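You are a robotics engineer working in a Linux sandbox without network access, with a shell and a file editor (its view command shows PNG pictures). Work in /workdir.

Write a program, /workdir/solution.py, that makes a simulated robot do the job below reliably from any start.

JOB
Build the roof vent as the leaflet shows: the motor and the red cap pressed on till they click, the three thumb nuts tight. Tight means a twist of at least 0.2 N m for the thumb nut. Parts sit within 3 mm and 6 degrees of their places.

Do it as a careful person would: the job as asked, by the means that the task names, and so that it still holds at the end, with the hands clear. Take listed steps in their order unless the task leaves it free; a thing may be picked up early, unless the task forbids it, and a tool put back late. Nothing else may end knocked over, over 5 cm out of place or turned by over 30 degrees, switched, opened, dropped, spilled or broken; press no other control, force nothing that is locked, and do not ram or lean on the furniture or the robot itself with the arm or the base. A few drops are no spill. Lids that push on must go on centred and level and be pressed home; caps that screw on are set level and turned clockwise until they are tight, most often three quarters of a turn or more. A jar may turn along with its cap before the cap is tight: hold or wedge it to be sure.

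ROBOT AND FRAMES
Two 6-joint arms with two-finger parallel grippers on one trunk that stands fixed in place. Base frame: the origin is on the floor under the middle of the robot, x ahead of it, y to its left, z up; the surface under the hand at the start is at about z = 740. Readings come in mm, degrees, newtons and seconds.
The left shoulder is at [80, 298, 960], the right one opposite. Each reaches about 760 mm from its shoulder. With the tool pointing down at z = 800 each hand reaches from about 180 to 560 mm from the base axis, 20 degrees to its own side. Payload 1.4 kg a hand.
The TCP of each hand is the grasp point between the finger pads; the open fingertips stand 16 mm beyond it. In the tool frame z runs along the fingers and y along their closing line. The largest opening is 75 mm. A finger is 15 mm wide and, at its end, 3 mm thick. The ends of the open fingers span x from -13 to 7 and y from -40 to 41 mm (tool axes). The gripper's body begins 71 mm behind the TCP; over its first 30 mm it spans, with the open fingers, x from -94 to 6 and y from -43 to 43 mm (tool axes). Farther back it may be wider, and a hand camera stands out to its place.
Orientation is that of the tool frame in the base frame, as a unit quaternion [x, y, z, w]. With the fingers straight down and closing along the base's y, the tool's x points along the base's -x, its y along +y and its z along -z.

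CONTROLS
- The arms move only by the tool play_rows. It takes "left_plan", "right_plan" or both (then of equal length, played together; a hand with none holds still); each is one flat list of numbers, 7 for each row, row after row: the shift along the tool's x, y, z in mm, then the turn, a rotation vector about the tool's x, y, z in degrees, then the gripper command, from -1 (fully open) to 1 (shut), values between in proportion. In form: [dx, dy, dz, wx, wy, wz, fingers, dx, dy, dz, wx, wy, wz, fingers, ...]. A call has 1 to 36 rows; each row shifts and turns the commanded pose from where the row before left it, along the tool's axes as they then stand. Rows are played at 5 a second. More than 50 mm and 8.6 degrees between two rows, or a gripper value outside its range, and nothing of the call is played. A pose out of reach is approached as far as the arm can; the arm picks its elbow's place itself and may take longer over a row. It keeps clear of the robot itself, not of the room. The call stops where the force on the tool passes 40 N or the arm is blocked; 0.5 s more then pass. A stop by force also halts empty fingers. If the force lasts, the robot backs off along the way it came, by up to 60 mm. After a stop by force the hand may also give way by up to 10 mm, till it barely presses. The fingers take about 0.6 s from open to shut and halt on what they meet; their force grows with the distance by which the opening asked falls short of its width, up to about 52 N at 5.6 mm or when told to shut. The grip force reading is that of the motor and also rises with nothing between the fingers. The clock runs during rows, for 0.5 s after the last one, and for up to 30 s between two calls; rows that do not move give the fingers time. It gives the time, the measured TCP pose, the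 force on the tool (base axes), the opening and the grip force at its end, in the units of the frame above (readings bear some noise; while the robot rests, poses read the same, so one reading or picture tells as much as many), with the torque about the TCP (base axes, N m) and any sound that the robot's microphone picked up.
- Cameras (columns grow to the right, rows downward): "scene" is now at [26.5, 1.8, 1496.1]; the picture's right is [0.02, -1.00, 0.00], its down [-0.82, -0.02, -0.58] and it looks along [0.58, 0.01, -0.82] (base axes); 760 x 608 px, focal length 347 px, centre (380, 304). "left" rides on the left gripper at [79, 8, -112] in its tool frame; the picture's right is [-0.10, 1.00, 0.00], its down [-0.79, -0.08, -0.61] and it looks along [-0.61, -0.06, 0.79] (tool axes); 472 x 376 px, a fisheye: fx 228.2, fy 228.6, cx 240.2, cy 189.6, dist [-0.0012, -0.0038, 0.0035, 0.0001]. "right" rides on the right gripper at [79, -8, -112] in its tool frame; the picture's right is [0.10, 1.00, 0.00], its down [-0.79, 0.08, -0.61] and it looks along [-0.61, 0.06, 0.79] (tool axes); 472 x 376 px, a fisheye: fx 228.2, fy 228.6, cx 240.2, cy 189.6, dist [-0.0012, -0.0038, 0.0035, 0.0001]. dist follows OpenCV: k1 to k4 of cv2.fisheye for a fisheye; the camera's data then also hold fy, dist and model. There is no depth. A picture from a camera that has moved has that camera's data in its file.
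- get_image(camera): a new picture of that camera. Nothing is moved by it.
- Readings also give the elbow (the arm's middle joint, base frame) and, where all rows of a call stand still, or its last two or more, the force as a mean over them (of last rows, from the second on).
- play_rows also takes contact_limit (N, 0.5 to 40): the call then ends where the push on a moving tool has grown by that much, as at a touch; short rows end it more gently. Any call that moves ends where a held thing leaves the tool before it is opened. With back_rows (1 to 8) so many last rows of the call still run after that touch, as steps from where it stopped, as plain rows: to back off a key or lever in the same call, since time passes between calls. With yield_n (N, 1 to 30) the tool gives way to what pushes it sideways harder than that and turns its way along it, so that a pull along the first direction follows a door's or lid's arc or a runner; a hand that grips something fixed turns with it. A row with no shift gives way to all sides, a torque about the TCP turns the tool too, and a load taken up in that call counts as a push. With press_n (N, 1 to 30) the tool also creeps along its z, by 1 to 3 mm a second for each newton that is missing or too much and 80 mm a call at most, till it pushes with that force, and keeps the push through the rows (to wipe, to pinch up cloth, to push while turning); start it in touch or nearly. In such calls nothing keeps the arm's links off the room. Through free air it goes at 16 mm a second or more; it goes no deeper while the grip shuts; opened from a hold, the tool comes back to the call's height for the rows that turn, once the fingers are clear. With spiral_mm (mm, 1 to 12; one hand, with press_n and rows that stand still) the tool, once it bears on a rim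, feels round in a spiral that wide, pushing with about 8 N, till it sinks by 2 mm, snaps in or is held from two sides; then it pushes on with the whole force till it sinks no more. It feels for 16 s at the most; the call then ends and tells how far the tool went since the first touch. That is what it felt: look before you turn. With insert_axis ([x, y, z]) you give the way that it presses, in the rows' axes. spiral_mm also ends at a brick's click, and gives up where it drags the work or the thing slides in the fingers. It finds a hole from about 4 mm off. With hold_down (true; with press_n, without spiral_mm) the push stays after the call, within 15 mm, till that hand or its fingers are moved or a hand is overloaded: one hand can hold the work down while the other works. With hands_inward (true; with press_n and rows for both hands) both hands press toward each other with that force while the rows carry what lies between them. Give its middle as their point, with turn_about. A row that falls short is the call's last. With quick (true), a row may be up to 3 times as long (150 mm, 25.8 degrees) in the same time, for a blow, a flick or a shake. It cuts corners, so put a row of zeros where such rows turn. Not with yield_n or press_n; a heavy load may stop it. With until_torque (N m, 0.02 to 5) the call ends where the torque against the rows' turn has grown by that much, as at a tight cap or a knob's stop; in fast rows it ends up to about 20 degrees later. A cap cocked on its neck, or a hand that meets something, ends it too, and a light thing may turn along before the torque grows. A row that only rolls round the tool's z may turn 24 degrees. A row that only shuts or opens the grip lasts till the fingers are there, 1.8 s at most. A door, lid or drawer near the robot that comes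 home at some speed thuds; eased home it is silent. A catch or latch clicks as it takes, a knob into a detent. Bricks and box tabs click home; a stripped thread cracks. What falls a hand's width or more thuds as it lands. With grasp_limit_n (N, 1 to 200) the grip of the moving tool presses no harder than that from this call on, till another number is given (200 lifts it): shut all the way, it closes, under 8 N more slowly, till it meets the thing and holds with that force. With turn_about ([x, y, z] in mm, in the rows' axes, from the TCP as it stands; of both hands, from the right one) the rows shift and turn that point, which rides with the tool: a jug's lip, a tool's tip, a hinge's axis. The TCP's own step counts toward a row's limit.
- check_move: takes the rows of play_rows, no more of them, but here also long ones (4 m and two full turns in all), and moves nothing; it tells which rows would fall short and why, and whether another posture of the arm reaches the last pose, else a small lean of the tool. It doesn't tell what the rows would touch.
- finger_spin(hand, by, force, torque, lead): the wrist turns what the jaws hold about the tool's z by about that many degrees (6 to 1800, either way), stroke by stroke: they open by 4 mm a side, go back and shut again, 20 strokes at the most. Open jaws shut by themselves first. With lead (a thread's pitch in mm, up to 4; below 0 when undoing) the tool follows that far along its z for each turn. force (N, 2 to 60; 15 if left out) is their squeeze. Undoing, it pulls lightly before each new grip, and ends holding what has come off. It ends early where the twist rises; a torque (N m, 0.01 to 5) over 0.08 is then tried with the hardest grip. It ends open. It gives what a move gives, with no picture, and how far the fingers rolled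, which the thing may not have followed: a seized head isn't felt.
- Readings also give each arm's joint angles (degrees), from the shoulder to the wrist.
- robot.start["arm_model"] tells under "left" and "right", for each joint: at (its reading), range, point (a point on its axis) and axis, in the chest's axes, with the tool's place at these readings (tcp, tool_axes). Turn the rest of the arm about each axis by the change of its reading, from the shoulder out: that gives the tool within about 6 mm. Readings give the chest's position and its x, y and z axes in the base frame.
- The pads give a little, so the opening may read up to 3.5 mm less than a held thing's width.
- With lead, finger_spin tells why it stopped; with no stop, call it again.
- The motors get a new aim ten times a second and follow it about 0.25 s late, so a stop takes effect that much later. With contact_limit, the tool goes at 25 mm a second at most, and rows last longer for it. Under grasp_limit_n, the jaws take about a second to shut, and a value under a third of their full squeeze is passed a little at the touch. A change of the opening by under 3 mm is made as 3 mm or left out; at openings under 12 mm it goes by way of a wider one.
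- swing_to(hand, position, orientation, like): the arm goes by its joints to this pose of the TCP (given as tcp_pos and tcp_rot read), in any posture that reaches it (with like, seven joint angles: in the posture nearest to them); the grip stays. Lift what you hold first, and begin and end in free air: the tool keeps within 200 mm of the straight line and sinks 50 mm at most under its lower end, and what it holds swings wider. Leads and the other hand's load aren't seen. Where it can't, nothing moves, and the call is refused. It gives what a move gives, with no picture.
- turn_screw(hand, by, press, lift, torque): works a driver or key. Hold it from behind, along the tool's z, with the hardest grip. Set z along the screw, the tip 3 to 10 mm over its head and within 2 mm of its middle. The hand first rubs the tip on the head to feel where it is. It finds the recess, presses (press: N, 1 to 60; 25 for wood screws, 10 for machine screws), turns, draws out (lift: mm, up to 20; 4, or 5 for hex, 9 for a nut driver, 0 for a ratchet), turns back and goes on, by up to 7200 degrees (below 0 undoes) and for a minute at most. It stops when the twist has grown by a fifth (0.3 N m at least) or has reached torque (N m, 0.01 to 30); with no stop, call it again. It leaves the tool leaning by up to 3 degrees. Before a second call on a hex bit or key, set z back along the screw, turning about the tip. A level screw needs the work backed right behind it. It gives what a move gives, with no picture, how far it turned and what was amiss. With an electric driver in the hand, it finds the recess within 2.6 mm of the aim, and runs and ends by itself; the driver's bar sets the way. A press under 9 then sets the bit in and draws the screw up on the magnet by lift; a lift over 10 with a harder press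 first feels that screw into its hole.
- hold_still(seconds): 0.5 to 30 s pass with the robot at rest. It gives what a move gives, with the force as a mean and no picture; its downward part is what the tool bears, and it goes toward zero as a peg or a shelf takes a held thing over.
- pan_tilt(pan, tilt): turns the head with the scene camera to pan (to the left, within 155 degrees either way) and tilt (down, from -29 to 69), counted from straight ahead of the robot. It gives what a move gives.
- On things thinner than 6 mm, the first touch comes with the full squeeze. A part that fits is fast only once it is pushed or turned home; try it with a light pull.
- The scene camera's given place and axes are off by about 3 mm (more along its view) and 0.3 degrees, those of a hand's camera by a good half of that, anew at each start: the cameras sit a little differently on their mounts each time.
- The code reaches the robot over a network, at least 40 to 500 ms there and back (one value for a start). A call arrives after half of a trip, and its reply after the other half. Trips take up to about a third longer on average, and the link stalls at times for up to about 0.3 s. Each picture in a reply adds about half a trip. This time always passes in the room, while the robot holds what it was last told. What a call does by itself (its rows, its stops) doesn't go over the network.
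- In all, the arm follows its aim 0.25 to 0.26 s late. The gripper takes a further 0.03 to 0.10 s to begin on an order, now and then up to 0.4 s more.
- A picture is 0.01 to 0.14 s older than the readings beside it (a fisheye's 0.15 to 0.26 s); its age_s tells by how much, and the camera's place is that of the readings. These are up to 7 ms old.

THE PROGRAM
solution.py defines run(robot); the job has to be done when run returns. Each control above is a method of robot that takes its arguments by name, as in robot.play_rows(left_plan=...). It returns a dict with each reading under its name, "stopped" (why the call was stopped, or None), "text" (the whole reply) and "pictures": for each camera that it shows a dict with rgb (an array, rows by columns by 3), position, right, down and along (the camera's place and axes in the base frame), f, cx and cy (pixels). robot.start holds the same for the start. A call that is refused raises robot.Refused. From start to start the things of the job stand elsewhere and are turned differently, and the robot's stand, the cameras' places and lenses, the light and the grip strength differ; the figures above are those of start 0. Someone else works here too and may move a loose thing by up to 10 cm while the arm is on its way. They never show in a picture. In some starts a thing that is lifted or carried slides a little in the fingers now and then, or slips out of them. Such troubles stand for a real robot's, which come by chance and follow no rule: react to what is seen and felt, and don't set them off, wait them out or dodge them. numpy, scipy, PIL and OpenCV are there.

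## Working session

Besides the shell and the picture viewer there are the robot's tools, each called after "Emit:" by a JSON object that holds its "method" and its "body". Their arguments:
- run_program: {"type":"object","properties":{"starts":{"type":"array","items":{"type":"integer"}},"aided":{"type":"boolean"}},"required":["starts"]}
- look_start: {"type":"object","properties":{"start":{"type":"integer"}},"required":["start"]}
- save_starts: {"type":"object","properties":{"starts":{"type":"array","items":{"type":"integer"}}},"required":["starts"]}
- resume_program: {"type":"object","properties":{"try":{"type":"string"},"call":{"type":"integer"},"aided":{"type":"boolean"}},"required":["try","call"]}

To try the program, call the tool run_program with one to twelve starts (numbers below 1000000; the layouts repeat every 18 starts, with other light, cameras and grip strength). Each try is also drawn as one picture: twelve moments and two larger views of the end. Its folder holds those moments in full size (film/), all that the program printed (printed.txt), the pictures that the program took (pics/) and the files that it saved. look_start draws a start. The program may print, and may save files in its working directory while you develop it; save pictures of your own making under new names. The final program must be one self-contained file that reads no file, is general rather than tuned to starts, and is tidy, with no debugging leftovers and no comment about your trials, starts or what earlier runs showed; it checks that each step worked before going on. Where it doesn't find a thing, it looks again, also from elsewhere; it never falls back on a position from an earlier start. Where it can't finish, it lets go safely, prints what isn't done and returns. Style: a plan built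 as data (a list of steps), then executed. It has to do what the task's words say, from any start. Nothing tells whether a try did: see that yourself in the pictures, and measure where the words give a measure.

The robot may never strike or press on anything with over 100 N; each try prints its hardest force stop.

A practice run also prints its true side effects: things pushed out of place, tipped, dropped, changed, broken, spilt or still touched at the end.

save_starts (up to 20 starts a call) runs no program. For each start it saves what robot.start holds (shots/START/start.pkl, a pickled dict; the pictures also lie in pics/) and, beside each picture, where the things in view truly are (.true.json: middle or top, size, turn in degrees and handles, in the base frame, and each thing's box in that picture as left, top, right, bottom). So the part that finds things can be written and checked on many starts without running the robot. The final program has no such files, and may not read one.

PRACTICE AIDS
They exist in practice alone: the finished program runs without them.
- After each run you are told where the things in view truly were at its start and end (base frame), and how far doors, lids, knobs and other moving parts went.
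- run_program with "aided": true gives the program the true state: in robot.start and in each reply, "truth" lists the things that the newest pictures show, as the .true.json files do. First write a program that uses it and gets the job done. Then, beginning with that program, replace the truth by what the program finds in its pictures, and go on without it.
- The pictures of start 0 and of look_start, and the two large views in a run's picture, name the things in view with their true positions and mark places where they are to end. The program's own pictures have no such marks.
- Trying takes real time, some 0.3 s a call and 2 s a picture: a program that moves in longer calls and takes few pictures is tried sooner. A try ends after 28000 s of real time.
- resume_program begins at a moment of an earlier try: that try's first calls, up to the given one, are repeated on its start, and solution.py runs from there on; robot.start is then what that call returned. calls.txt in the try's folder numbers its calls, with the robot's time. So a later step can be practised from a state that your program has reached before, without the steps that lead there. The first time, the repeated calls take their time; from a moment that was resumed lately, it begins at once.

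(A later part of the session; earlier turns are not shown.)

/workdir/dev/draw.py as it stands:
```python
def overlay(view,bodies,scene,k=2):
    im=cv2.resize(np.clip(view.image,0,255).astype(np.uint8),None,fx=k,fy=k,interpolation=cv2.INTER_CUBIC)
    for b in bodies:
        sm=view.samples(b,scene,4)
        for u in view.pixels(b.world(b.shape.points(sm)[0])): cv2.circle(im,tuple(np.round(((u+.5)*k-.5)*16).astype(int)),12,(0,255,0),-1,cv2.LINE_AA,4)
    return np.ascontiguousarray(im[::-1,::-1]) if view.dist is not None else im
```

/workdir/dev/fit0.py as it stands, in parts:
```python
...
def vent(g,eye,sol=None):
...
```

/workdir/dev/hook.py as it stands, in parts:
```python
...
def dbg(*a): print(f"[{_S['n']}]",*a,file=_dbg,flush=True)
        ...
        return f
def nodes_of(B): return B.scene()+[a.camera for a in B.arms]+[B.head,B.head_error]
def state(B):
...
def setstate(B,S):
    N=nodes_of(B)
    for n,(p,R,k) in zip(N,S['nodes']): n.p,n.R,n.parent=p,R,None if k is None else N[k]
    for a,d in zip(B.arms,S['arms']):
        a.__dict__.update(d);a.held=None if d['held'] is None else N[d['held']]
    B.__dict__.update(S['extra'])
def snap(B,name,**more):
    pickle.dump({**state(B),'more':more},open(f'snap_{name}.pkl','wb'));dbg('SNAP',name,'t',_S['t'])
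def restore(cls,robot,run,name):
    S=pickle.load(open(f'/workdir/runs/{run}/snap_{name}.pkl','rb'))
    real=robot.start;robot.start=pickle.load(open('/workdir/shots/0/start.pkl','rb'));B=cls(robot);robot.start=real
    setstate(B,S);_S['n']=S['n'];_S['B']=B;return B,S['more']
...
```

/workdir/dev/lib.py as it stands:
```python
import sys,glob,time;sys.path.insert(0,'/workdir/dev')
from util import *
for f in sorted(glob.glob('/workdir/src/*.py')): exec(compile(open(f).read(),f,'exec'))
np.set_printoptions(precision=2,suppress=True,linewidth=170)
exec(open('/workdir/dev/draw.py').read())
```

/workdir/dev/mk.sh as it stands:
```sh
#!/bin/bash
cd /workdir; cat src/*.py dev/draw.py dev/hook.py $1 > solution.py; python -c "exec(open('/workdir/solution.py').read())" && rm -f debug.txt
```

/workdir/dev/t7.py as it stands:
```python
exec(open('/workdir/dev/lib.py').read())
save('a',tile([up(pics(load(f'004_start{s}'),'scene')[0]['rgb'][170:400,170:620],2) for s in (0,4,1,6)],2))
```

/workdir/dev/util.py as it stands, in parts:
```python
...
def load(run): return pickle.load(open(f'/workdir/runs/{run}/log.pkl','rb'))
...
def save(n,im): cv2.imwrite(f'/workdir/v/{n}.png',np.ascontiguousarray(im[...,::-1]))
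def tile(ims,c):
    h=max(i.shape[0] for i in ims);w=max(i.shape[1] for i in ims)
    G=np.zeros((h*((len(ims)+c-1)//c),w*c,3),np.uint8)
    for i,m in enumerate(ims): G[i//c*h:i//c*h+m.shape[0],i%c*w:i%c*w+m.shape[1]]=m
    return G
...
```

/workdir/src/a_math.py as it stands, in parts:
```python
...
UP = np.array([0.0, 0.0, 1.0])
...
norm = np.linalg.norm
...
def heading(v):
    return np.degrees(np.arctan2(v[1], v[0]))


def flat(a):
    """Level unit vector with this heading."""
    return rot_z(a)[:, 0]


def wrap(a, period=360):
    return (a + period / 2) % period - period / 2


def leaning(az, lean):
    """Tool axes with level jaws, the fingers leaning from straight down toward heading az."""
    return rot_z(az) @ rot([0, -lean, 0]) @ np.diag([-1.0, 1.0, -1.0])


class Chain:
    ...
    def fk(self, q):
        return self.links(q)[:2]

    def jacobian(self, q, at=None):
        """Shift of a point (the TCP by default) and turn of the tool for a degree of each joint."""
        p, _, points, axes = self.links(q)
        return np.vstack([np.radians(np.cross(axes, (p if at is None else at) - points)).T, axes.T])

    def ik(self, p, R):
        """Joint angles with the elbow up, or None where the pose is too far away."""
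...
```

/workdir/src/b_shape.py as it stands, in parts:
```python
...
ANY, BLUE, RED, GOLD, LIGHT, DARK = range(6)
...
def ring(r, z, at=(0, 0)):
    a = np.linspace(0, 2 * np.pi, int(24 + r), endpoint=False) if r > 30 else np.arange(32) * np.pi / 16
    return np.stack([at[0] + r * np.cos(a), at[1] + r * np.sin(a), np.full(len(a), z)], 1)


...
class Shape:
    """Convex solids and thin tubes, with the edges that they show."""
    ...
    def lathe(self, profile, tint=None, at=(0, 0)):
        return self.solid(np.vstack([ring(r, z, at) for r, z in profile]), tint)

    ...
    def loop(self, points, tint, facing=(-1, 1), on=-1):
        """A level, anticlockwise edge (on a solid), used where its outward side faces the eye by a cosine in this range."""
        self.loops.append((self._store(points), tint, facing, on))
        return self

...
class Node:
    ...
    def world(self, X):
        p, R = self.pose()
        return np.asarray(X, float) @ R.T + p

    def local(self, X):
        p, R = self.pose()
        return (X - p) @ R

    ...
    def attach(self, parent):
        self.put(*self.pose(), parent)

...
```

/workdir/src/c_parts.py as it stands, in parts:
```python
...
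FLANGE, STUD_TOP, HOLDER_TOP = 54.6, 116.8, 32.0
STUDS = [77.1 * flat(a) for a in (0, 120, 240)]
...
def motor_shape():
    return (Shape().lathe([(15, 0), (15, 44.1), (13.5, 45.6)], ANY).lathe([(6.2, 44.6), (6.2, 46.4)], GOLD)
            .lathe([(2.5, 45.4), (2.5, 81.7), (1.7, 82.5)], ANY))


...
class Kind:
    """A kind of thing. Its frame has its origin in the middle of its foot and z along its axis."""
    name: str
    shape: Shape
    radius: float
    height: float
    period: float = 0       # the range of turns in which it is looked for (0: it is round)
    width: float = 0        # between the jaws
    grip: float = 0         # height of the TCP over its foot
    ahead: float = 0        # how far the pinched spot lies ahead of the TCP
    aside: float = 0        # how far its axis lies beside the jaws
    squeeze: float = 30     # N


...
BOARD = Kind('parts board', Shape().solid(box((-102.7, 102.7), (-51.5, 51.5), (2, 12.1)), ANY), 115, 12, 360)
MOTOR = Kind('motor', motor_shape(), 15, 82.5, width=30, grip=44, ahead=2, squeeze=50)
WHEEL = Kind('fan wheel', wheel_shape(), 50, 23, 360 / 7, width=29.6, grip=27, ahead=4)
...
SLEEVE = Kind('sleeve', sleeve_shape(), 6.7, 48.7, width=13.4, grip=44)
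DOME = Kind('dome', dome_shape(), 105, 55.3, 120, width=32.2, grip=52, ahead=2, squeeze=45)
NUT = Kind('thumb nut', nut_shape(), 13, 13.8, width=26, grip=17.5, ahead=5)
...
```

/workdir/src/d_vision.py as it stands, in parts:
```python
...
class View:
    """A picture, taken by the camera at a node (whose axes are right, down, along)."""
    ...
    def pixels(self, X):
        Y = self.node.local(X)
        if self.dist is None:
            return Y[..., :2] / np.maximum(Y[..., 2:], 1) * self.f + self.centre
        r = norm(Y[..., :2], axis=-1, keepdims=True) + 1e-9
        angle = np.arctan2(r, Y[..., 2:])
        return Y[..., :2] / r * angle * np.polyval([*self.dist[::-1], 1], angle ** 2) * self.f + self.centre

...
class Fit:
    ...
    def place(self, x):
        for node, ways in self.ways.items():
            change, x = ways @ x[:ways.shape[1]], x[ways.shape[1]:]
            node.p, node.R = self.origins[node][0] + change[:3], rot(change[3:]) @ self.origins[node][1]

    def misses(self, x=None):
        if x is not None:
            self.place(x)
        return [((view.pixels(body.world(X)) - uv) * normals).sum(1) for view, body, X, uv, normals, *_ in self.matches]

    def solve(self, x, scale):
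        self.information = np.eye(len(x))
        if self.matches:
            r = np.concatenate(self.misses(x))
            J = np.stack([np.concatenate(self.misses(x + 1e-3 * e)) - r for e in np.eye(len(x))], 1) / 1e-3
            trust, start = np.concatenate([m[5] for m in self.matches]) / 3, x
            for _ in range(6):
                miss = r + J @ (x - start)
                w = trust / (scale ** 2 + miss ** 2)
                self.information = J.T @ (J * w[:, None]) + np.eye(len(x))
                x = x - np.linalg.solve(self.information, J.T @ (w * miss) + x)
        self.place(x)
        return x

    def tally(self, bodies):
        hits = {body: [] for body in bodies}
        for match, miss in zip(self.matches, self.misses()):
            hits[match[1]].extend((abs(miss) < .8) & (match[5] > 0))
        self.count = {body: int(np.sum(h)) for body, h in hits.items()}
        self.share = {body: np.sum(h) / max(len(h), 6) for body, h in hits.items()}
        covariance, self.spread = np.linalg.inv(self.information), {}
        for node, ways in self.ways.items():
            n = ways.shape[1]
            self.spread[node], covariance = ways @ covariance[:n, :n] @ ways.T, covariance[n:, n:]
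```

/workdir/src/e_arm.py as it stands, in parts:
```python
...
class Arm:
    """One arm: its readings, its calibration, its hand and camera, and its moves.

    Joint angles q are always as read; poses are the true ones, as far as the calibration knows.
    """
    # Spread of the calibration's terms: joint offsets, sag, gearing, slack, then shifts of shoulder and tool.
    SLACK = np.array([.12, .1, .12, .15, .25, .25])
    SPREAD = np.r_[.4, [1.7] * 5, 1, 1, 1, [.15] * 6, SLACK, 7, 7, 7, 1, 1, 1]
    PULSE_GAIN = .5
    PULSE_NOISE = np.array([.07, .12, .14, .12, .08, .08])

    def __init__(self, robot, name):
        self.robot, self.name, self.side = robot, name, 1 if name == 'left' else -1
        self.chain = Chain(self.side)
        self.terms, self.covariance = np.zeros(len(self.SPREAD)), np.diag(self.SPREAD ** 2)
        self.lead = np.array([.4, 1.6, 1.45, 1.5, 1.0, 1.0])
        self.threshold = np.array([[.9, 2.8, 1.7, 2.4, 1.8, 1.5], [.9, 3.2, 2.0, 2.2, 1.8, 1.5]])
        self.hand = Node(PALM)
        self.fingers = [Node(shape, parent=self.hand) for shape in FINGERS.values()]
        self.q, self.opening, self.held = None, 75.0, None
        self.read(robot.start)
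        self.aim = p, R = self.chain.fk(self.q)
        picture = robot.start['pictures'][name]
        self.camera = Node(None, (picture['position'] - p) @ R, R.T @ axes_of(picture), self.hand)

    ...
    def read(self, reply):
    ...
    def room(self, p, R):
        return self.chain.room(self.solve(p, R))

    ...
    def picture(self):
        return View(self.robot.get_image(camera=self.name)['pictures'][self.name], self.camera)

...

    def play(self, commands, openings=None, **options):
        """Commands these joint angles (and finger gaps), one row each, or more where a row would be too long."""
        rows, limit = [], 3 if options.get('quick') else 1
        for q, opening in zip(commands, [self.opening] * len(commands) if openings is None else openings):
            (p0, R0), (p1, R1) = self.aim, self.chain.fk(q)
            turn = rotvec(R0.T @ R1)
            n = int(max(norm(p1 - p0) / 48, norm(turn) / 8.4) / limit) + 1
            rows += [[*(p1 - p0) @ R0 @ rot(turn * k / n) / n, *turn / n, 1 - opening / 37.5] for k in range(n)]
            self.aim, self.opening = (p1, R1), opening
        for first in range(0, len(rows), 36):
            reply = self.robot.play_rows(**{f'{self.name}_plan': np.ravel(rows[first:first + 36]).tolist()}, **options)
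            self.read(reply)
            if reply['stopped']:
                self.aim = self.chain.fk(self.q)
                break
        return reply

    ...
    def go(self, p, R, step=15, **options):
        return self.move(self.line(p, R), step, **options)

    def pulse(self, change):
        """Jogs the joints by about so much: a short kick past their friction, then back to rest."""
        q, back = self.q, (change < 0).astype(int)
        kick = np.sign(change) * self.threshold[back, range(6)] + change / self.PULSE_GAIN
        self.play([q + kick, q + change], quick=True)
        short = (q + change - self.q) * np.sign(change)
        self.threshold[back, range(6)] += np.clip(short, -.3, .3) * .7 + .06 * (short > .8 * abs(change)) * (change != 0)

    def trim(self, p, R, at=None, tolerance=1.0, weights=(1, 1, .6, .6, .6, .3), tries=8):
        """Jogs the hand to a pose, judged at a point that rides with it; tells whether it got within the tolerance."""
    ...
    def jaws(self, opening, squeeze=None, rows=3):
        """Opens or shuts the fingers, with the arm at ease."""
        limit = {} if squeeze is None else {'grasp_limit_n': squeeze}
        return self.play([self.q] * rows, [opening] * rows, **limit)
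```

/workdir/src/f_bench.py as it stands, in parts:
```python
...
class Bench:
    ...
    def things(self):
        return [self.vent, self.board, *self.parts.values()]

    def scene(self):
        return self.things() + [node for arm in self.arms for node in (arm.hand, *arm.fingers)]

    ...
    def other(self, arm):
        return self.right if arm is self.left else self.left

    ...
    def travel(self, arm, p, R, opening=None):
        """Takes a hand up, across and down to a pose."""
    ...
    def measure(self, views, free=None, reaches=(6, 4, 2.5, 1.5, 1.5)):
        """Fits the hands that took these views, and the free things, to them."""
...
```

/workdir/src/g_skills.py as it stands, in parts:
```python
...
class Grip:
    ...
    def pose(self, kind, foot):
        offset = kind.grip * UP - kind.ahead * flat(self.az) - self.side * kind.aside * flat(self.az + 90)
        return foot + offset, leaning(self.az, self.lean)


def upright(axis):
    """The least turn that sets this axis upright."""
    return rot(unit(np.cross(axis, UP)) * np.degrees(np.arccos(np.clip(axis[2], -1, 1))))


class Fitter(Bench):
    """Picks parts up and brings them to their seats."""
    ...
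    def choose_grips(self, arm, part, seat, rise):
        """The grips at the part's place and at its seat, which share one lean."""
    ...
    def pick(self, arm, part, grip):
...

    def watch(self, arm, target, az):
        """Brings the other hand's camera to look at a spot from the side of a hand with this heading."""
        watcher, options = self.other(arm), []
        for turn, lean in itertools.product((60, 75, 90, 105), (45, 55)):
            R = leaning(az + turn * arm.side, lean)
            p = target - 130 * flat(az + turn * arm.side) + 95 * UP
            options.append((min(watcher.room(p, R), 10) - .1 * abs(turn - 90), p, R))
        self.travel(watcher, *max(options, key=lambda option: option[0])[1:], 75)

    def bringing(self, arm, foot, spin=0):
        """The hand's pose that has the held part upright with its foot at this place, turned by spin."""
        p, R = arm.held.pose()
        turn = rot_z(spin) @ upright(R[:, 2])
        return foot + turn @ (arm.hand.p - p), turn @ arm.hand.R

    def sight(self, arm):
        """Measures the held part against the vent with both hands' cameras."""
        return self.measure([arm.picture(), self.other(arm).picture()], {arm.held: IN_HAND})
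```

```bash
cd /workdir && cat >> dev/hook.py <<'E'
def JT(A,at=None):
    J=A.chain.jacobian(A.q,None if at is None else A.chain.fk(A.q)[0]+at-A.hand.p);return np.vstack([J[:3]*(57.3/1000),J[3:]]).T
def show(B,A,t,m=None):
    m=m or A.held
    dbg(t,*(('foot',B.vent.local(m.pose()[0]).round(1),'ax',m.pose()[1][:2,2]) if m else ('tcp',B.vent.local(A.hand.p).round(1))),'F',A.force,'T',A.torque,'tau',JT(A)@np.r_[A.force,A.torque],'lag',(A.chain.ik(*A.aim)-A.q).round(1))
E
cat > dev/x2.py <<'E'
@guarded
def run(robot):
    B,_=restore(Fitter,robot,'009_start0','sp');L,R=B.arms;m=B.parts['motor']
    K=np.array([1.4,1.4,1.4,.5,.17,.17]);q=L.q.copy()
    for f in (5,10,15,20,25,30,35,0):
        r=L.play([L.q+JT(L)@np.r_[0,0,-f,0,0,0]/K]*4);show(B,L,f)
    B.sight(L);show(B,L,'seen')
    for j,a in ((0,2),(0,-2),(4,6),(4,-6),(5,6),(5,-6)):
        r=L.play([L.q+np.eye(6)[j]*a]*4);show(B,L,(j,a))
    L.play([L.q]*2)
    snap(B,'pressed')
E
dev/mk.sh dev/x2.py
```

```text
(no output)
```

Emit:
{"method": "resume_program", "body": {"try": "009_start0", "call": 52}}

```text
start 0: the program ran to its end; ended at 144 s after 17 calls; force stops 0; side effects: vent motor is still touched; picture: runs/010_start0/film.png
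truly, at the start (base frame, mm): fan wheel middle [627.0, 190.0, 752.0], turned -73.0 degrees; fly screen middle [667.0, 397.0, 764.0], turned -61.0 degrees; vent dome middle [559.0, -236.0, 768.0], turned -93.0 degrees; spacer sleeve middle [479.0, 293.0, 777.0], turned -80.0 degrees; spacer sleeve middle [488.0, 244.0, 777.0], turned -80.0 degrees; spacer sleeve middle [496.0, 195.0, 777.0], turned -80.0 degrees; fan motor middle [467.0, 344.0, 786.0], turned -80.0 degrees; shaft cap middle [411.0, 334.0, 761.0], turned -80.0 degrees; thumb nut middle [424.0, 284.0, 759.0], turned -80.0 degrees; thumb nut middle [432.0, 235.0, 759.0], turned -80.0 degrees; thumb nut middle [441.0, 185.0, 759.0], turned -80.0 degrees; parts board middle [456.0, 264.0, 752.0], turned -80.0 degrees
truly, at the end (base frame, mm): fan wheel middle [627.0, 190.0, 752.0], turned -73.0 degrees; fly screen middle [667.0, 397.0, 764.0], turned -61.0 degrees; vent dome middle [559.0, -236.0, 768.0], turned -93.0 degrees; spacer sleeve middle [479.0, 293.0, 777.0], turned -80.0 degrees; spacer sleeve middle [487.0, 244.0, 777.0], turned -80.0 degrees; spacer sleeve middle [496.0, 195.0, 777.0], turned -80.0 degrees; fan motor middle [579.0, 0.0, 796.0], turned -117.0 degrees; shaft cap middle [411.0, 334.0, 761.0], turned -80.0 degrees; thumb nut middle [423.0, 284.0, 759.0], turned -80.0 degrees; thumb nut middle [432.0, 234.0, 759.0], turned -80.0 degrees; thumb nut middle [441.0, 185.0, 759.0], turned -80.0 degrees; leaflet middle [864.0, -22.0, 873.0], turned -77.0 degrees; parts board middle [455.0, 264.0, 752.0], turned -80.0 degrees
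```

```bash
cd /workdir && cat $(ls -d runs/* | tail -1)/debug.txt; tail -3 runs/009_start0/calls.txt
```

```text
[53] 5 foot [ 0.8 -0.8 13.8] ax [ 0.01 -0.  ] F [ 1.5 -0.7  6.4] T [0.08 0.06 0.  ] tau [-0.09 -3.88 -2.69 -1.03  0.07 -0.03] lag [-0.   2.   1.1  1.3 -0.1 -0. ]
[54] 10 foot [-0.2 -0.8 12.1] ax [ 0.02 -0.  ] F [-2.   1.1 13.1] T [ 0.04  0.07 -0.01] tau [ 0.05 -7.13 -3.88 -1.02  0.02 -0.01] lag [-0.   4.1  2.3  2.6 -0.1  0. ]
[55] !! None ['heard: snap']
[55] 15 foot [-1.4 -0.8  9.8] ax [ 0.01 -0.01] F [-2.5  1.3 19.3] T [ 0.13  0.16 -0.02] tau [  0.11 -10.48  -5.78  -1.53   0.05  -0.04] lag [-0.1  6.2  3.2  4.2 -0.3  0. ]
[56] 20 foot [-1.7 -0.6  7.9] ax [ 0.01 -0.  ] F [-6.   4.3 23.2] T [0.06 0.02 0.04] tau [ -0.44 -12.11  -5.9   -1.22   0.25  -0.04] lag [ 0.   8.4  4.1  5.9 -0.3 -0.1]
[57] !! stopped in row 4 (left hand): the arm was blocked; the commanded pose is now the measured one ['stops so far: 1', 'stopped in row 4 (left hand): the arm was blocked; the commanded pose is now the measured one']
[57] 25 foot [ 1.2 -1.2 12.6] ax [-0.    0.01] F [-2.2  0.6  4.3] T [0.16 0.01 0.08] tau [ 0.28 -2.04 -0.77  0.01  0.07 -0.01] lag [-0. -0.  0. -0.  0. -0.]
[58] !! stopped in row 7 (left hand): the arm was blocked; the commanded pose is now the measured one ['stops so far: 2', 'stopped in row 7 (left hand): the arm was blocked; the commanded pose is now the measured one']
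[58] 30 foot [ 2.1 -1.5 12. ] ax [-0.03  0.02] F [-1.7  0.2  2.8] T [0.24 0.13 0.03] tau [ 0.38 -1.13 -0.29  0.19  0.02 -0.06] lag [ 0.  0. -0.  0.  0.  0.]
[59] !! stopped in row 7 (left hand): the arm was blocked; the commanded pose is now the measured one ['stops so far: 3', 'stopped in row 7 (left hand): the arm was blocked; the commanded pose is now the measured one']
[59] 35 foot [ 3.7 -3.  11. ] ax [-0.08  0.04] F [-1.  -0.2  1.3] T [0.31 0.13 0.06] tau [ 0.35 -0.36  0.04  0.24  0.07 -0.08] lag [-0. -0.  0. -0. -0. -0.]
[60] !! None ['stops so far: 3']
[60] 0 foot [ 4.7 -3.5 12.4] ax [-0.08  0.05] F [-2.7  2.3  2.7] T [0.06 0.08 0.05] tau [-0.42 -0.89  0.22  0.41  0.16 -0.01] lag [-0.   0.1  0.1  0.1 -0.1  0. ]
[62] M1 l[0.5 0.7 0.3][-0.1 -0.4  0.1] r[0.  0.1 0. ][ 0. -0.  0.] motor[ 1.6  0.  -2.4][-0.3  2.8  0. ] 0.84/58 vent 0.57/480
[62] seen foot [ 3.  -1.5 13.2] ax [-0.05  0.02] F [-2.7  2.3  2.7] T [0.06 0.08 0.05] tau [-0.42 -0.89  0.22  0.41  0.16 -0.01] lag [-0.   0.1  0.1  0.1 -0.1  0. ]
[63] !! None ['stops so far: 3']
[63] (0, 2) foot [ 1.5 -4.  13.4] ax [-0.05  0.02] F [-0.3  4.6  2.5] T [-0.34  0.13 -0.08] tau [-2.2  -1.08 -0.14  0.1   0.34  0.03] lag [ 1.7  0.  -0.   0.  -0.2 -0.1]
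[64] !! None ['stops so far: 3']
[64] (0, -2) foot [ 4.5  1.8 13.2] ax [-0.04  0.02] F [-3.  -1.6  2.6] T [ 0.29 -0.24  0.11] tau [ 1.62 -1.28 -0.45 -0.08 -0.13 -0.07] lag [-1.3 -0.   0.  -0.1  0.1  0.1]
[65] !! None ['stops so far: 3']
[65] (4, 6) foot [ 4.5  1.9 13.2] ax [-0.05  0.01] F [-3.2  0.8  1.6] T [-0.3   0.17 -0.13] tau [ 0.68 -0.42  0.41  0.39 -0.46  0.19] lag [-0.4  0.  -0.2  0.2  4.6 -0.7]
[66] !! None ['stops so far: 3']
[66] (4, -6) foot [ 2.2 -3.2 13.4] ax [-0.04  0.02] F [-2.5  1.7  2.5] T [ 0.27 -0.29  0.15] tau [-0.27 -1.07 -0.07  0.13  0.42 -0.18] lag [-0.  -0.1  0.3 -0.3 -4.3  0.6]
[67] !! None ['stops so far: 3']
[67] (5, 6) foot [ 2.5 -2.4 13.3] ax [-0.04  0.03] F [-2.9  1.9  2.6] T [ 0.68 -0.47 -0.2 ] tau [ 0.1  -1.    0.1   0.26  0.47 -0.75] lag [ 0.   0.1 -0.2  0.1 -0.7  4.8]
[68] !! None ['stops so far: 3']
[68] (5, -6) foot [ 3.  -0.8 13.2] ax [-0.05  0.01] F [-1.7  1.2  0.1] T [-0.61  0.2   0.16] tau [-0.27  0.14  0.48  0.26 -0.28  0.56] lag [-0.   0.  -0.1  0.   0.3 -3.6]
[69] !! None ['stops so far: 3']
[69] SNAP pressed t 143.5
[69] END robot t 143.5 real 46 cpu 1
50 113.1 s get_image
51 113.5 s get_image
52 116.2 s hold_still
```

```bash
cd /workdir && python - <<'E'
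s=open('src/c_parts.py').read()
s=s.replace('''    return (Shape().lathe([(15, 0), (15, 44.1), (13.5, 45.6)], ANY).lathe([(6.2, 44.6), (6.2, 46.4)], GOLD)
            .lathe([(2.5, 45.4), (2.5, 81.7), (1.7, 82.5)], ANY))''','''    motor = Shape().lathe([(14.8, 0), (15.8, 1), (15.8, 44.1), (14.3, 45.6)], ANY).lathe([(6.2, 44.6), (6.2, 46.4)], GOLD)
    motor.lathe([(2.5, 45.4), (2.5, 82.2), (1.7, 83)], ANY)
    return motor.loop(ring(15.8, 14), ANY, (.4, 1), 0).loop(ring(15.8, 34), ANY, (.4, 1), 0)''')
s=s.replace("    squeeze: float = 30     # N\n","    squeeze: float = 40     # N\n    weight: float = 0       # N\n")
s=s.replace("15, 82.5, width=30, grip=44, ahead=2, squeeze=50)","16, 83, width=32, grip=42, ahead=2, squeeze=50, weight=1.3)").replace("ahead=2, squeeze=45)","ahead=2, squeeze=50, weight=1.3)")
open('src/c_parts.py','w').write(s)
s=open('src/d_vision.py').read()
old=s[s.index("    def solve(self, x, scale):"):s.index("    def tally(")]
new='''    def solve(self, x, scale):
        """One robust step. Each body may look a little fatter or thinner in each view, as blur makes it."""
        self.covariance = np.eye(len(x))
        if self.matches:
            r = np.concatenate(self.misses(x))
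            J = np.stack([np.concatenate(self.misses(x + 1e-3 * e)) - r for e in np.eye(len(x))], 1) / 1e-3
            J = np.hstack([J, .3 * np.repeat(np.eye(len(self.matches)), [len(m[2]) for m in self.matches], 0)])
            trust = np.concatenate([m[5] for m in self.matches]) / 3
            y = start = np.r_[x, np.zeros(len(self.matches))]
            for _ in range(6):
                miss = r + J @ (y - start)
                w = trust / (scale ** 2 + miss ** 2)
                covariance = np.linalg.inv(J.T @ (J * w[:, None]) + np.eye(len(y)))
                y = y - covariance @ (J.T @ (w * miss) + y)
            x, self.covariance = y[:len(x)], covariance[:len(x), :len(x)]
        self.place(x)
        return x

'''
s=s.replace(old,new).replace("covariance, self.spread = np.linalg.inv(self.information), {}","covariance, self.spread = self.covariance, {}")
open('src/d_vision.py','w').write(s)
s=open('src/e_arm.py').read()
s=s.replace("    PULSE_GAIN = .5\n","    STIFFNESS = np.radians([80, 80, 80, 10, 10, 10]) * 1000   # N mm per degree\n    PULSE_GAIN = np.array([.6, .85, .8, .6, .6, .6])\n")
s=s.replace("[[.9, 2.8, 1.7, 2.4, 1.8, 1.5], [.9, 3.2, 2.0, 2.2, 1.8, 1.5]]","[[.9, 2.5, 1.7, 2.4, 1.8, 1.4], [.9, 2.8, 2.0, 2.4, 1.8, 1.4]]")
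s=s.replace('''            (p0, R0), (p1, R1) = self.aim, self.chain.fk(q)
''','''            (p0, R0), (p1, R1) = self.aim, self.chain.fk(q + self.strain(q, load * UP))
''').replace("        rows, limit = [], 3 if options.get('quick') else 1\n","        rows, limit = [], 3 if options.get('quick') else 1\n        load = 0 if self.held is None else self.held.kind.weight\n")
s=s.replace('''    def play(self, commands''','''    def strain(self, q, force):
        """How far the joints' commands must lie beyond them for the tool to push with this force."""
        return np.degrees(force @ self.chain.jacobian(q)[:3]) / self.STIFFNESS

    def play(self, commands''')
s=s.replace("np.clip(short, -.3, .3) * .7 + .06 * (short > .8 * abs(change)) * (change != 0)","np.clip(short, -.5, .5) * .7 + .1 * (short > .8 * abs(change)) * (change != 0)")
open('src/e_arm.py','w').write(s)
s=open('src/g_skills.py').read()
old=s[s.index("    def watch("):s.index("    def bringing(")]
new='''    def watch(self, arm, target, az, distance=130):
        """Brings the other hand's camera to look at a spot from the side of a hand with this heading."""
        watcher, options = self.other(arm), []
        for turn, lean in itertools.product(range(50, 115, 8), (45, 55)):
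            way = flat(az + turn * arm.side)
            p, R = target - distance * way + 95 * UP, leaning(az + turn * arm.side, lean)
            offsets = [(stud - target) * [1, 1, 0] for stud in self.vent.world(STUDS)]
            open_view = min([28] + [abs(np.cross(way, d)[2]) for d in offsets if d @ way < -20])
            options.append((min(watcher.room(p, R), 10) - .1 * abs(turn - 90) + .3 * open_view, p, R))
        self.travel(watcher, *max(options, key=lambda option: option[0])[1:], 75)

'''
s=s.replace(old,new)
s=s.rstrip()+'''

    def align(self, arm, foot, yaw=None, tolerance=1.2):
        """Sets the held part upright with its foot at this place, looking again after each correction."""
        part = arm.held
        for _ in range(4):
            spin = 0 if yaw is None else wrap(yaw - heading(part.pose()[1][:, 0]), part.kind.period)
            p, R = self.bringing(arm, foot, spin)
            if norm(p - arm.hand.p) > 12:
                arm.go(p + 3 * UP, R)
            arm.trim(p, R, part.pose()[0], tolerance, (1, 1, .4, .6, .6, .2 if yaw is None else 1.3))
            before = part.pose()[0]
            self.sight(arm)
            if norm((part.pose()[0] - before)[:2]) < tolerance and norm((part.pose()[0] - foot)[:2]) < 1.5 * tolerance:
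                break

    def press(self, arm, force, spiral=None):
        """Pushes straight down, feeling round for the hole if a spiral is given."""
        options = {} if spiral is None else {'spiral_mm': spiral}
        return arm.play([arm.q] * 3, press_n=force, insert_axis=(-UP @ arm.hand.R).tolist(), **options)

    def release(self, arm, parent, rise=35):
        part, arm.held = arm.held, None
        part.attach(parent)
        arm.jaws(part.kind.width + 16)
        arm.go(arm.hand.p + rise * UP, arm.hand.R, 10)


'''
open('src/g_skills.py','w').write(s)
E
cat > dev/rf.py <<'E'
exec(open('/workdir/dev/lib.py').read())
h=open('/workdir/dev/hook.py').read();exec(h[h.index('def nodes_of'):h.index('def snap')]);_S={'n':0}
class Stub:
    start=pickle.load(open('/workdir/shots/0/start.pkl','rb'))
def reload(run,i,which='before'):
    D=pickle.load(open(f'/workdir/runs/{run}/m{i:03d}.pkl','rb'));B=Fitter(Stub);setstate(B,D[which]);N=nodes_of(B);V=[]
    for k,im,f,c,d in D['views']:
        v=View(dict(rgb=im,f=1,cx=0,cy=0),N[k]);v.f,v.centre,v.dist=f,c,d;V.append(v)
    return B,V,{N[k]:s for k,s in D['free'].items()}
def crop(v,B,X,w=50,k=6,bodies=None):
    im=overlay(v,bodies or B.things(),B.scene(),k);u=(np.array(v.image.shape[1::-1])-1-v.pixels(X)) if v.dist is not None else v.pixels(X);u=(u*k).astype(int);W=w*k
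    return np.pad(im,((W,W),(W,W),(0,0)))[u[1]:u[1]+2*W,u[0]:u[0]+2*W]
E
cat > dev/t8.py <<'E'
exec(open('/workdir/dev/rf.py').read())
ims=[];last=None
for i in (8,9,10,11):
    B,V,free=reload('008_start0',i);m=B.parts['motor']
    if i>9: m.p,m.R=last
    f=B.measure(V,free);last=m.p,m.R;print(i,B.vent.local(m.world([0,0,42])),m.pose()[1][:2,2],m.p,f.share[m],np.sqrt(np.diag(f.spread[m])))
    if i in(8,9,11): ims+=[crop(v,B,m.world([0,0,40]),70,4) for v in V]
save('a',tile(ims,3))
E
python dev/t8.py
```

```text
8 [-111.34  343.92   46.  ] [ 0.01 -0.  ] [-76.83  24.44   4.01] 0.732824427480916 [0.2  0.5  0.21 0.4  0.19 0.  ]
9 [-4.08  3.68 87.72] [ 0.04 -0.02] [21.26  0.08 38.14] 0.6470588235294118 [0.22 0.19 0.27 0.85 0.5  1.22]
10 [-1.45  2.39 76.7 ] [-0.04  0.03] [22.24 -0.04 37.19] 0.7397260273972602 [0.31 0.19 0.29 0.87 0.55 1.22]
11 [-2.04  1.47 76.46] [-0.04  0.03] [22.23  0.07 37.22] 0.7297297297297297 [0.31 0.2  0.27 0.89 0.56 1.21]
```

View /workdir/v/a.png

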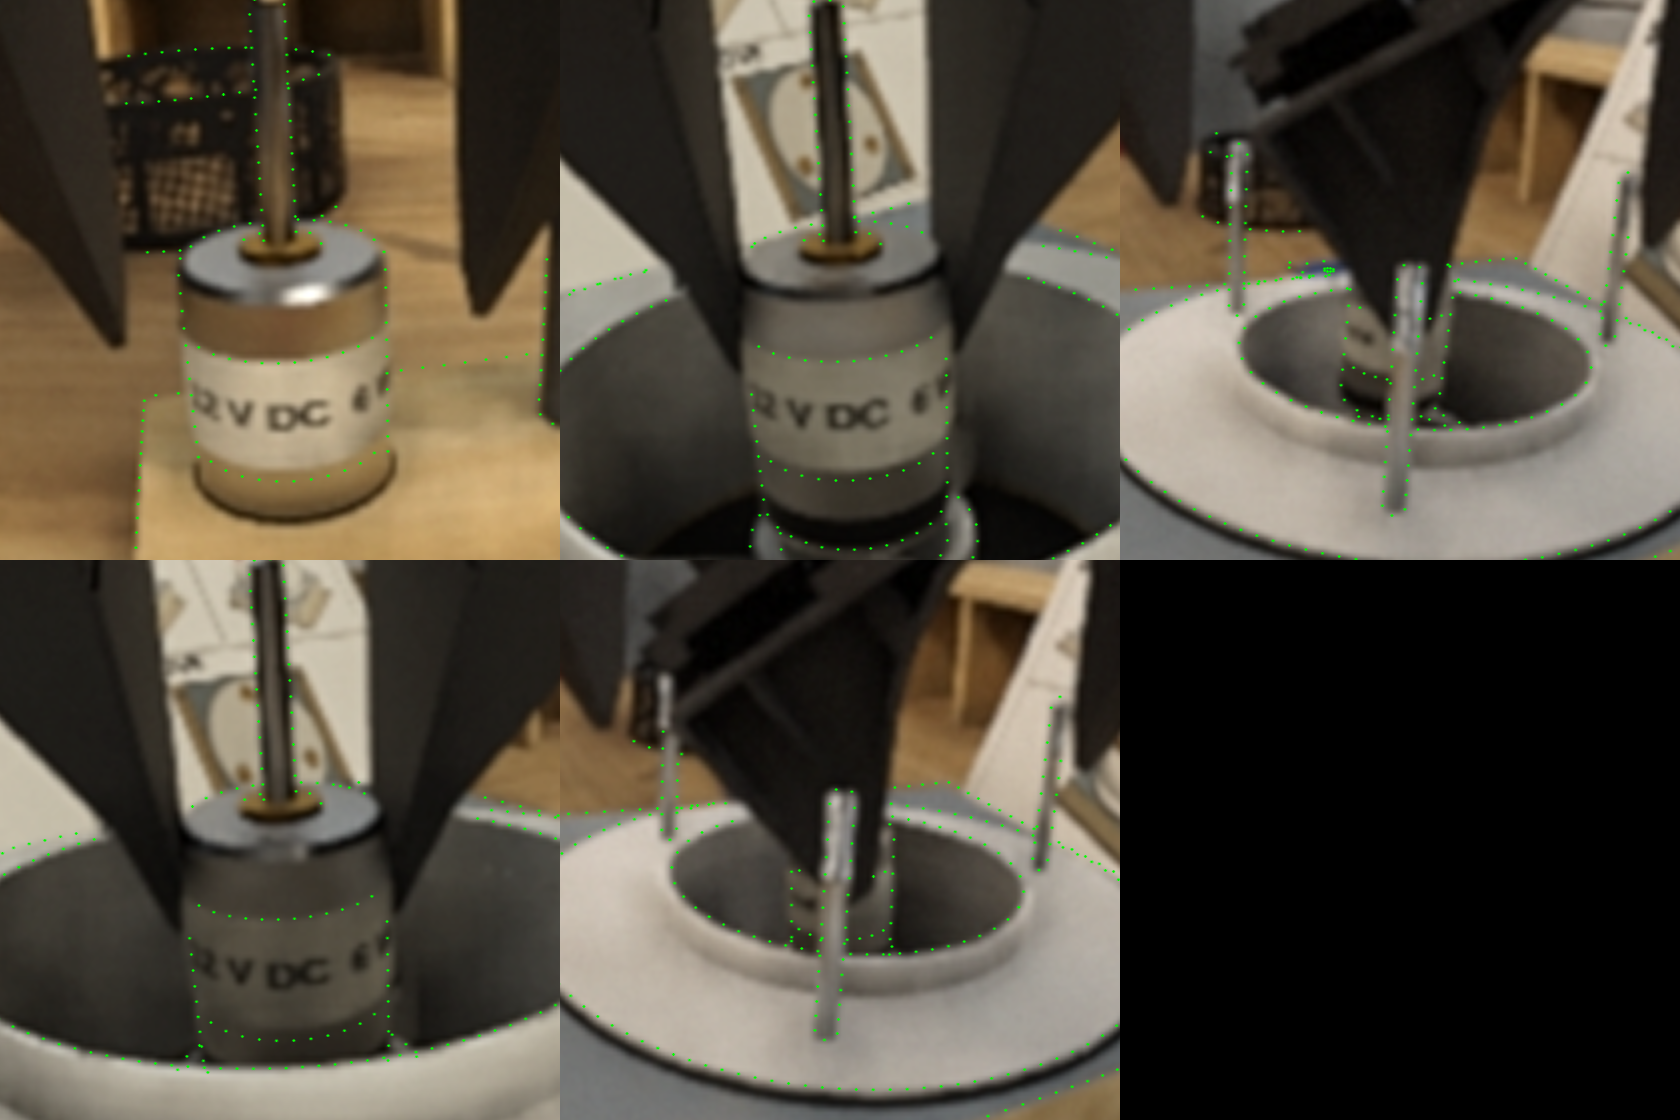

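```bash
cd /workdir && python - <<'E'
s=open('src/c_parts.py').read()
s=s.replace("(15.8, 44.1), (14.3, 45.6)], ANY).lathe([(6.2, 44.6), (6.2, 46.4)], GOLD)","(15.8, 42.7), (14.3, 44.2)], ANY).lathe([(6, 44), (6, 46.2)], GOLD)").replace("ring(15.8, 14), ANY","ring(15.8, 16), ANY").replace("ring(15.8, 34), ANY","ring(15.8, 34.5), ANY")
open('src/c_parts.py','w').write(s)
E
python dev/t8.py
cat > dev/steps.py <<'E'
MOUTH={'motor':((0,0),32,14,22),'wheel':((0,0),97.5,60.4,8),'cap':((0,0),97.5,85,22),'screen':((0,0),65.2,54.6,8),'dome':((0,0),STUD_TOP-21,83,8),**{f'sleeve {k}':(STUDS[k][:2],STUD_TOP,54.6,8) for k in range(3)}}
def over(B,A,name):
    m=B.parts[name];xy,zm,zs,f=MOUTH[name];seat,mouth=B.vent.world([*xy,zs]),B.vent.world([*xy,zm])
    g0,g1=B.choose_grips(A,m,seat,zm-zs+15)
    B.pick(A,m,g0)
    B.watch(A,mouth+10*UP,g1.az,130+(m.kind.radius if m.kind.radius>55 else 0)*.7)
    B.travel(A,*B.bringing(A,mouth+(35 if name=='motor' else 14)*UP,g1.az-g0.az))
    B.sight(A);show(B,A,'first')
    B.align(A,mouth+4*UP,heading(B.vent.R[:,0]) if name=='dome' else None);show(B,A,'aligned');snap(B,name.replace(' ','')+'_over')
def down(B,A,name):
    m=B.parts[name];xy,zm,zs,f=MOUTH[name]
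    for i in range(2):
        r=B.press(A,f,4);show(B,A,'spiral')
        if B.vent.local(m.pose()[0])[2]<zs+3: break
    B.sight(A);show(B,A,'seen')
    B.release(A,B.vent)
    m.p,m.R=np.array([*xy,m.p[2]]),upright(m.R[:,2])@m.R
    B.measure([A.picture(),B.other(A).picture()],{m:(1,1,5,2,2,3)});dbg('placed',name,m.p,m.R[:2,2]);snap(B,name.replace(' ',''))
E
cat > dev/x2.py <<'E'
@guarded
def run(robot):
    B,_=restore(Fitter,robot,'008_start0','over');L,R=B.arms
    down(B,L,'motor')
    for n in ('wheel','cap','screen'): over(B,L,n);down(B,L,n)
E
sed -i 's#dev/hook.py \$1#dev/hook.py dev/steps.py $1#' dev/mk.sh; dev/mk.sh dev/x2.py
```

```text
8 [-111.95  343.92   46.33] [-0. -0.] [-76.86  24.57   4.33] 0.7553956834532374 [0.18 0.44 0.22 0.38 0.18 0.  ]
9 [-4.75  4.22 87.9 ] [ 0.02 -0.02] [21.09  0.45 38.07] 0.7597765363128491 [0.23 0.16 0.28 0.83 0.48 1.22]
10 [-3.01  3.42 77.61] [-0.1   0.05] [21.03  0.17 36.73] 0.7547169811320755 [0.3  0.2  0.3  0.83 0.58 1.24]
11 [-3.52  2.43 77.34] [-0.09  0.06] [20.98  0.25 36.84] 0.7278481012658228 [0.31 0.2  0.31 0.82 0.59 1.24]
```

Emit:
{"method": "resume_program", "body": {"try": "008_start0", "call": 48}}

```text
start 0: the program ran to its end; ended at 279 s after 86 calls; force stops 0; side effects: vent motor is still touched; picture: runs/011_start0/film.png
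truly, at the start (base frame, mm): fan wheel middle [627.0, 190.0, 752.0], turned -73.0 degrees; fly screen middle [667.0, 397.0, 764.0], turned -61.0 degrees; vent dome middle [559.0, -236.0, 768.0], turned -93.0 degrees; spacer sleeve middle [479.0, 293.0, 777.0], turned -80.0 degrees; spacer sleeve middle [488.0, 244.0, 777.0], turned -80.0 degrees; spacer sleeve middle [496.0, 195.0, 777.0], turned -80.0 degrees; fan motor middle [467.0, 344.0, 786.0], turned -80.0 degrees; shaft cap middle [411.0, 334.0, 761.0], turned -80.0 degrees; thumb nut middle [424.0, 284.0, 759.0], turned -80.0 degrees; thumb nut middle [432.0, 235.0, 759.0], turned -80.0 degrees; thumb nut middle [441.0, 185.0, 759.0], turned -80.0 degrees; parts board middle [456.0, 264.0, 752.0], turned -80.0 degrees
truly, at the end (base frame, mm): fan wheel middle [573.0, 17.0, 792.0], turned -48.0 degrees; fly screen middle [667.0, 397.0, 764.0], turned -61.0 degrees; vent dome middle [559.0, -236.0, 768.0], turned -93.0 degrees; spacer sleeve middle [479.0, 293.0, 777.0], turned -80.0 degrees; spacer sleeve middle [487.0, 244.0, 777.0], turned -80.0 degrees; spacer sleeve middle [496.0, 195.0, 777.0], turned -80.0 degrees; fan motor middle [613.0, -21.0, 813.0], turned -111.0 degrees; shaft cap middle [596.0, 43.0, 783.0], turned 97.0 degrees; thumb nut middle [423.0, 284.0, 759.0], turned -80.0 degrees; thumb nut middle [432.0, 234.0, 759.0], turned -80.0 degrees; thumb nut middle [441.0, 185.0, 759.0], turned -80.0 degrees; leaflet middle [864.0, -22.0, 873.0], turned -77.0 degrees; parts board middle [455.0, 264.0, 752.0], turned -80.0 degrees
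y: f(R)
         ~^^^
  File "solution.py", line 1114, in run
    for n in ('wheel','cap','screen'): over(B,L,n);down(B,L,n)
                                       ~~~~^^^^^^^
  File "solution.py", line 1096, in over
    B.pick(A,m,g0)
    ~~~~~~^^^^^^^^
  File "solution.py", line 960, in pick
    raise Trouble(f'the jaws missed the {kind.name}')
<run_path>.Trouble: the jaws missed the fly screen
```

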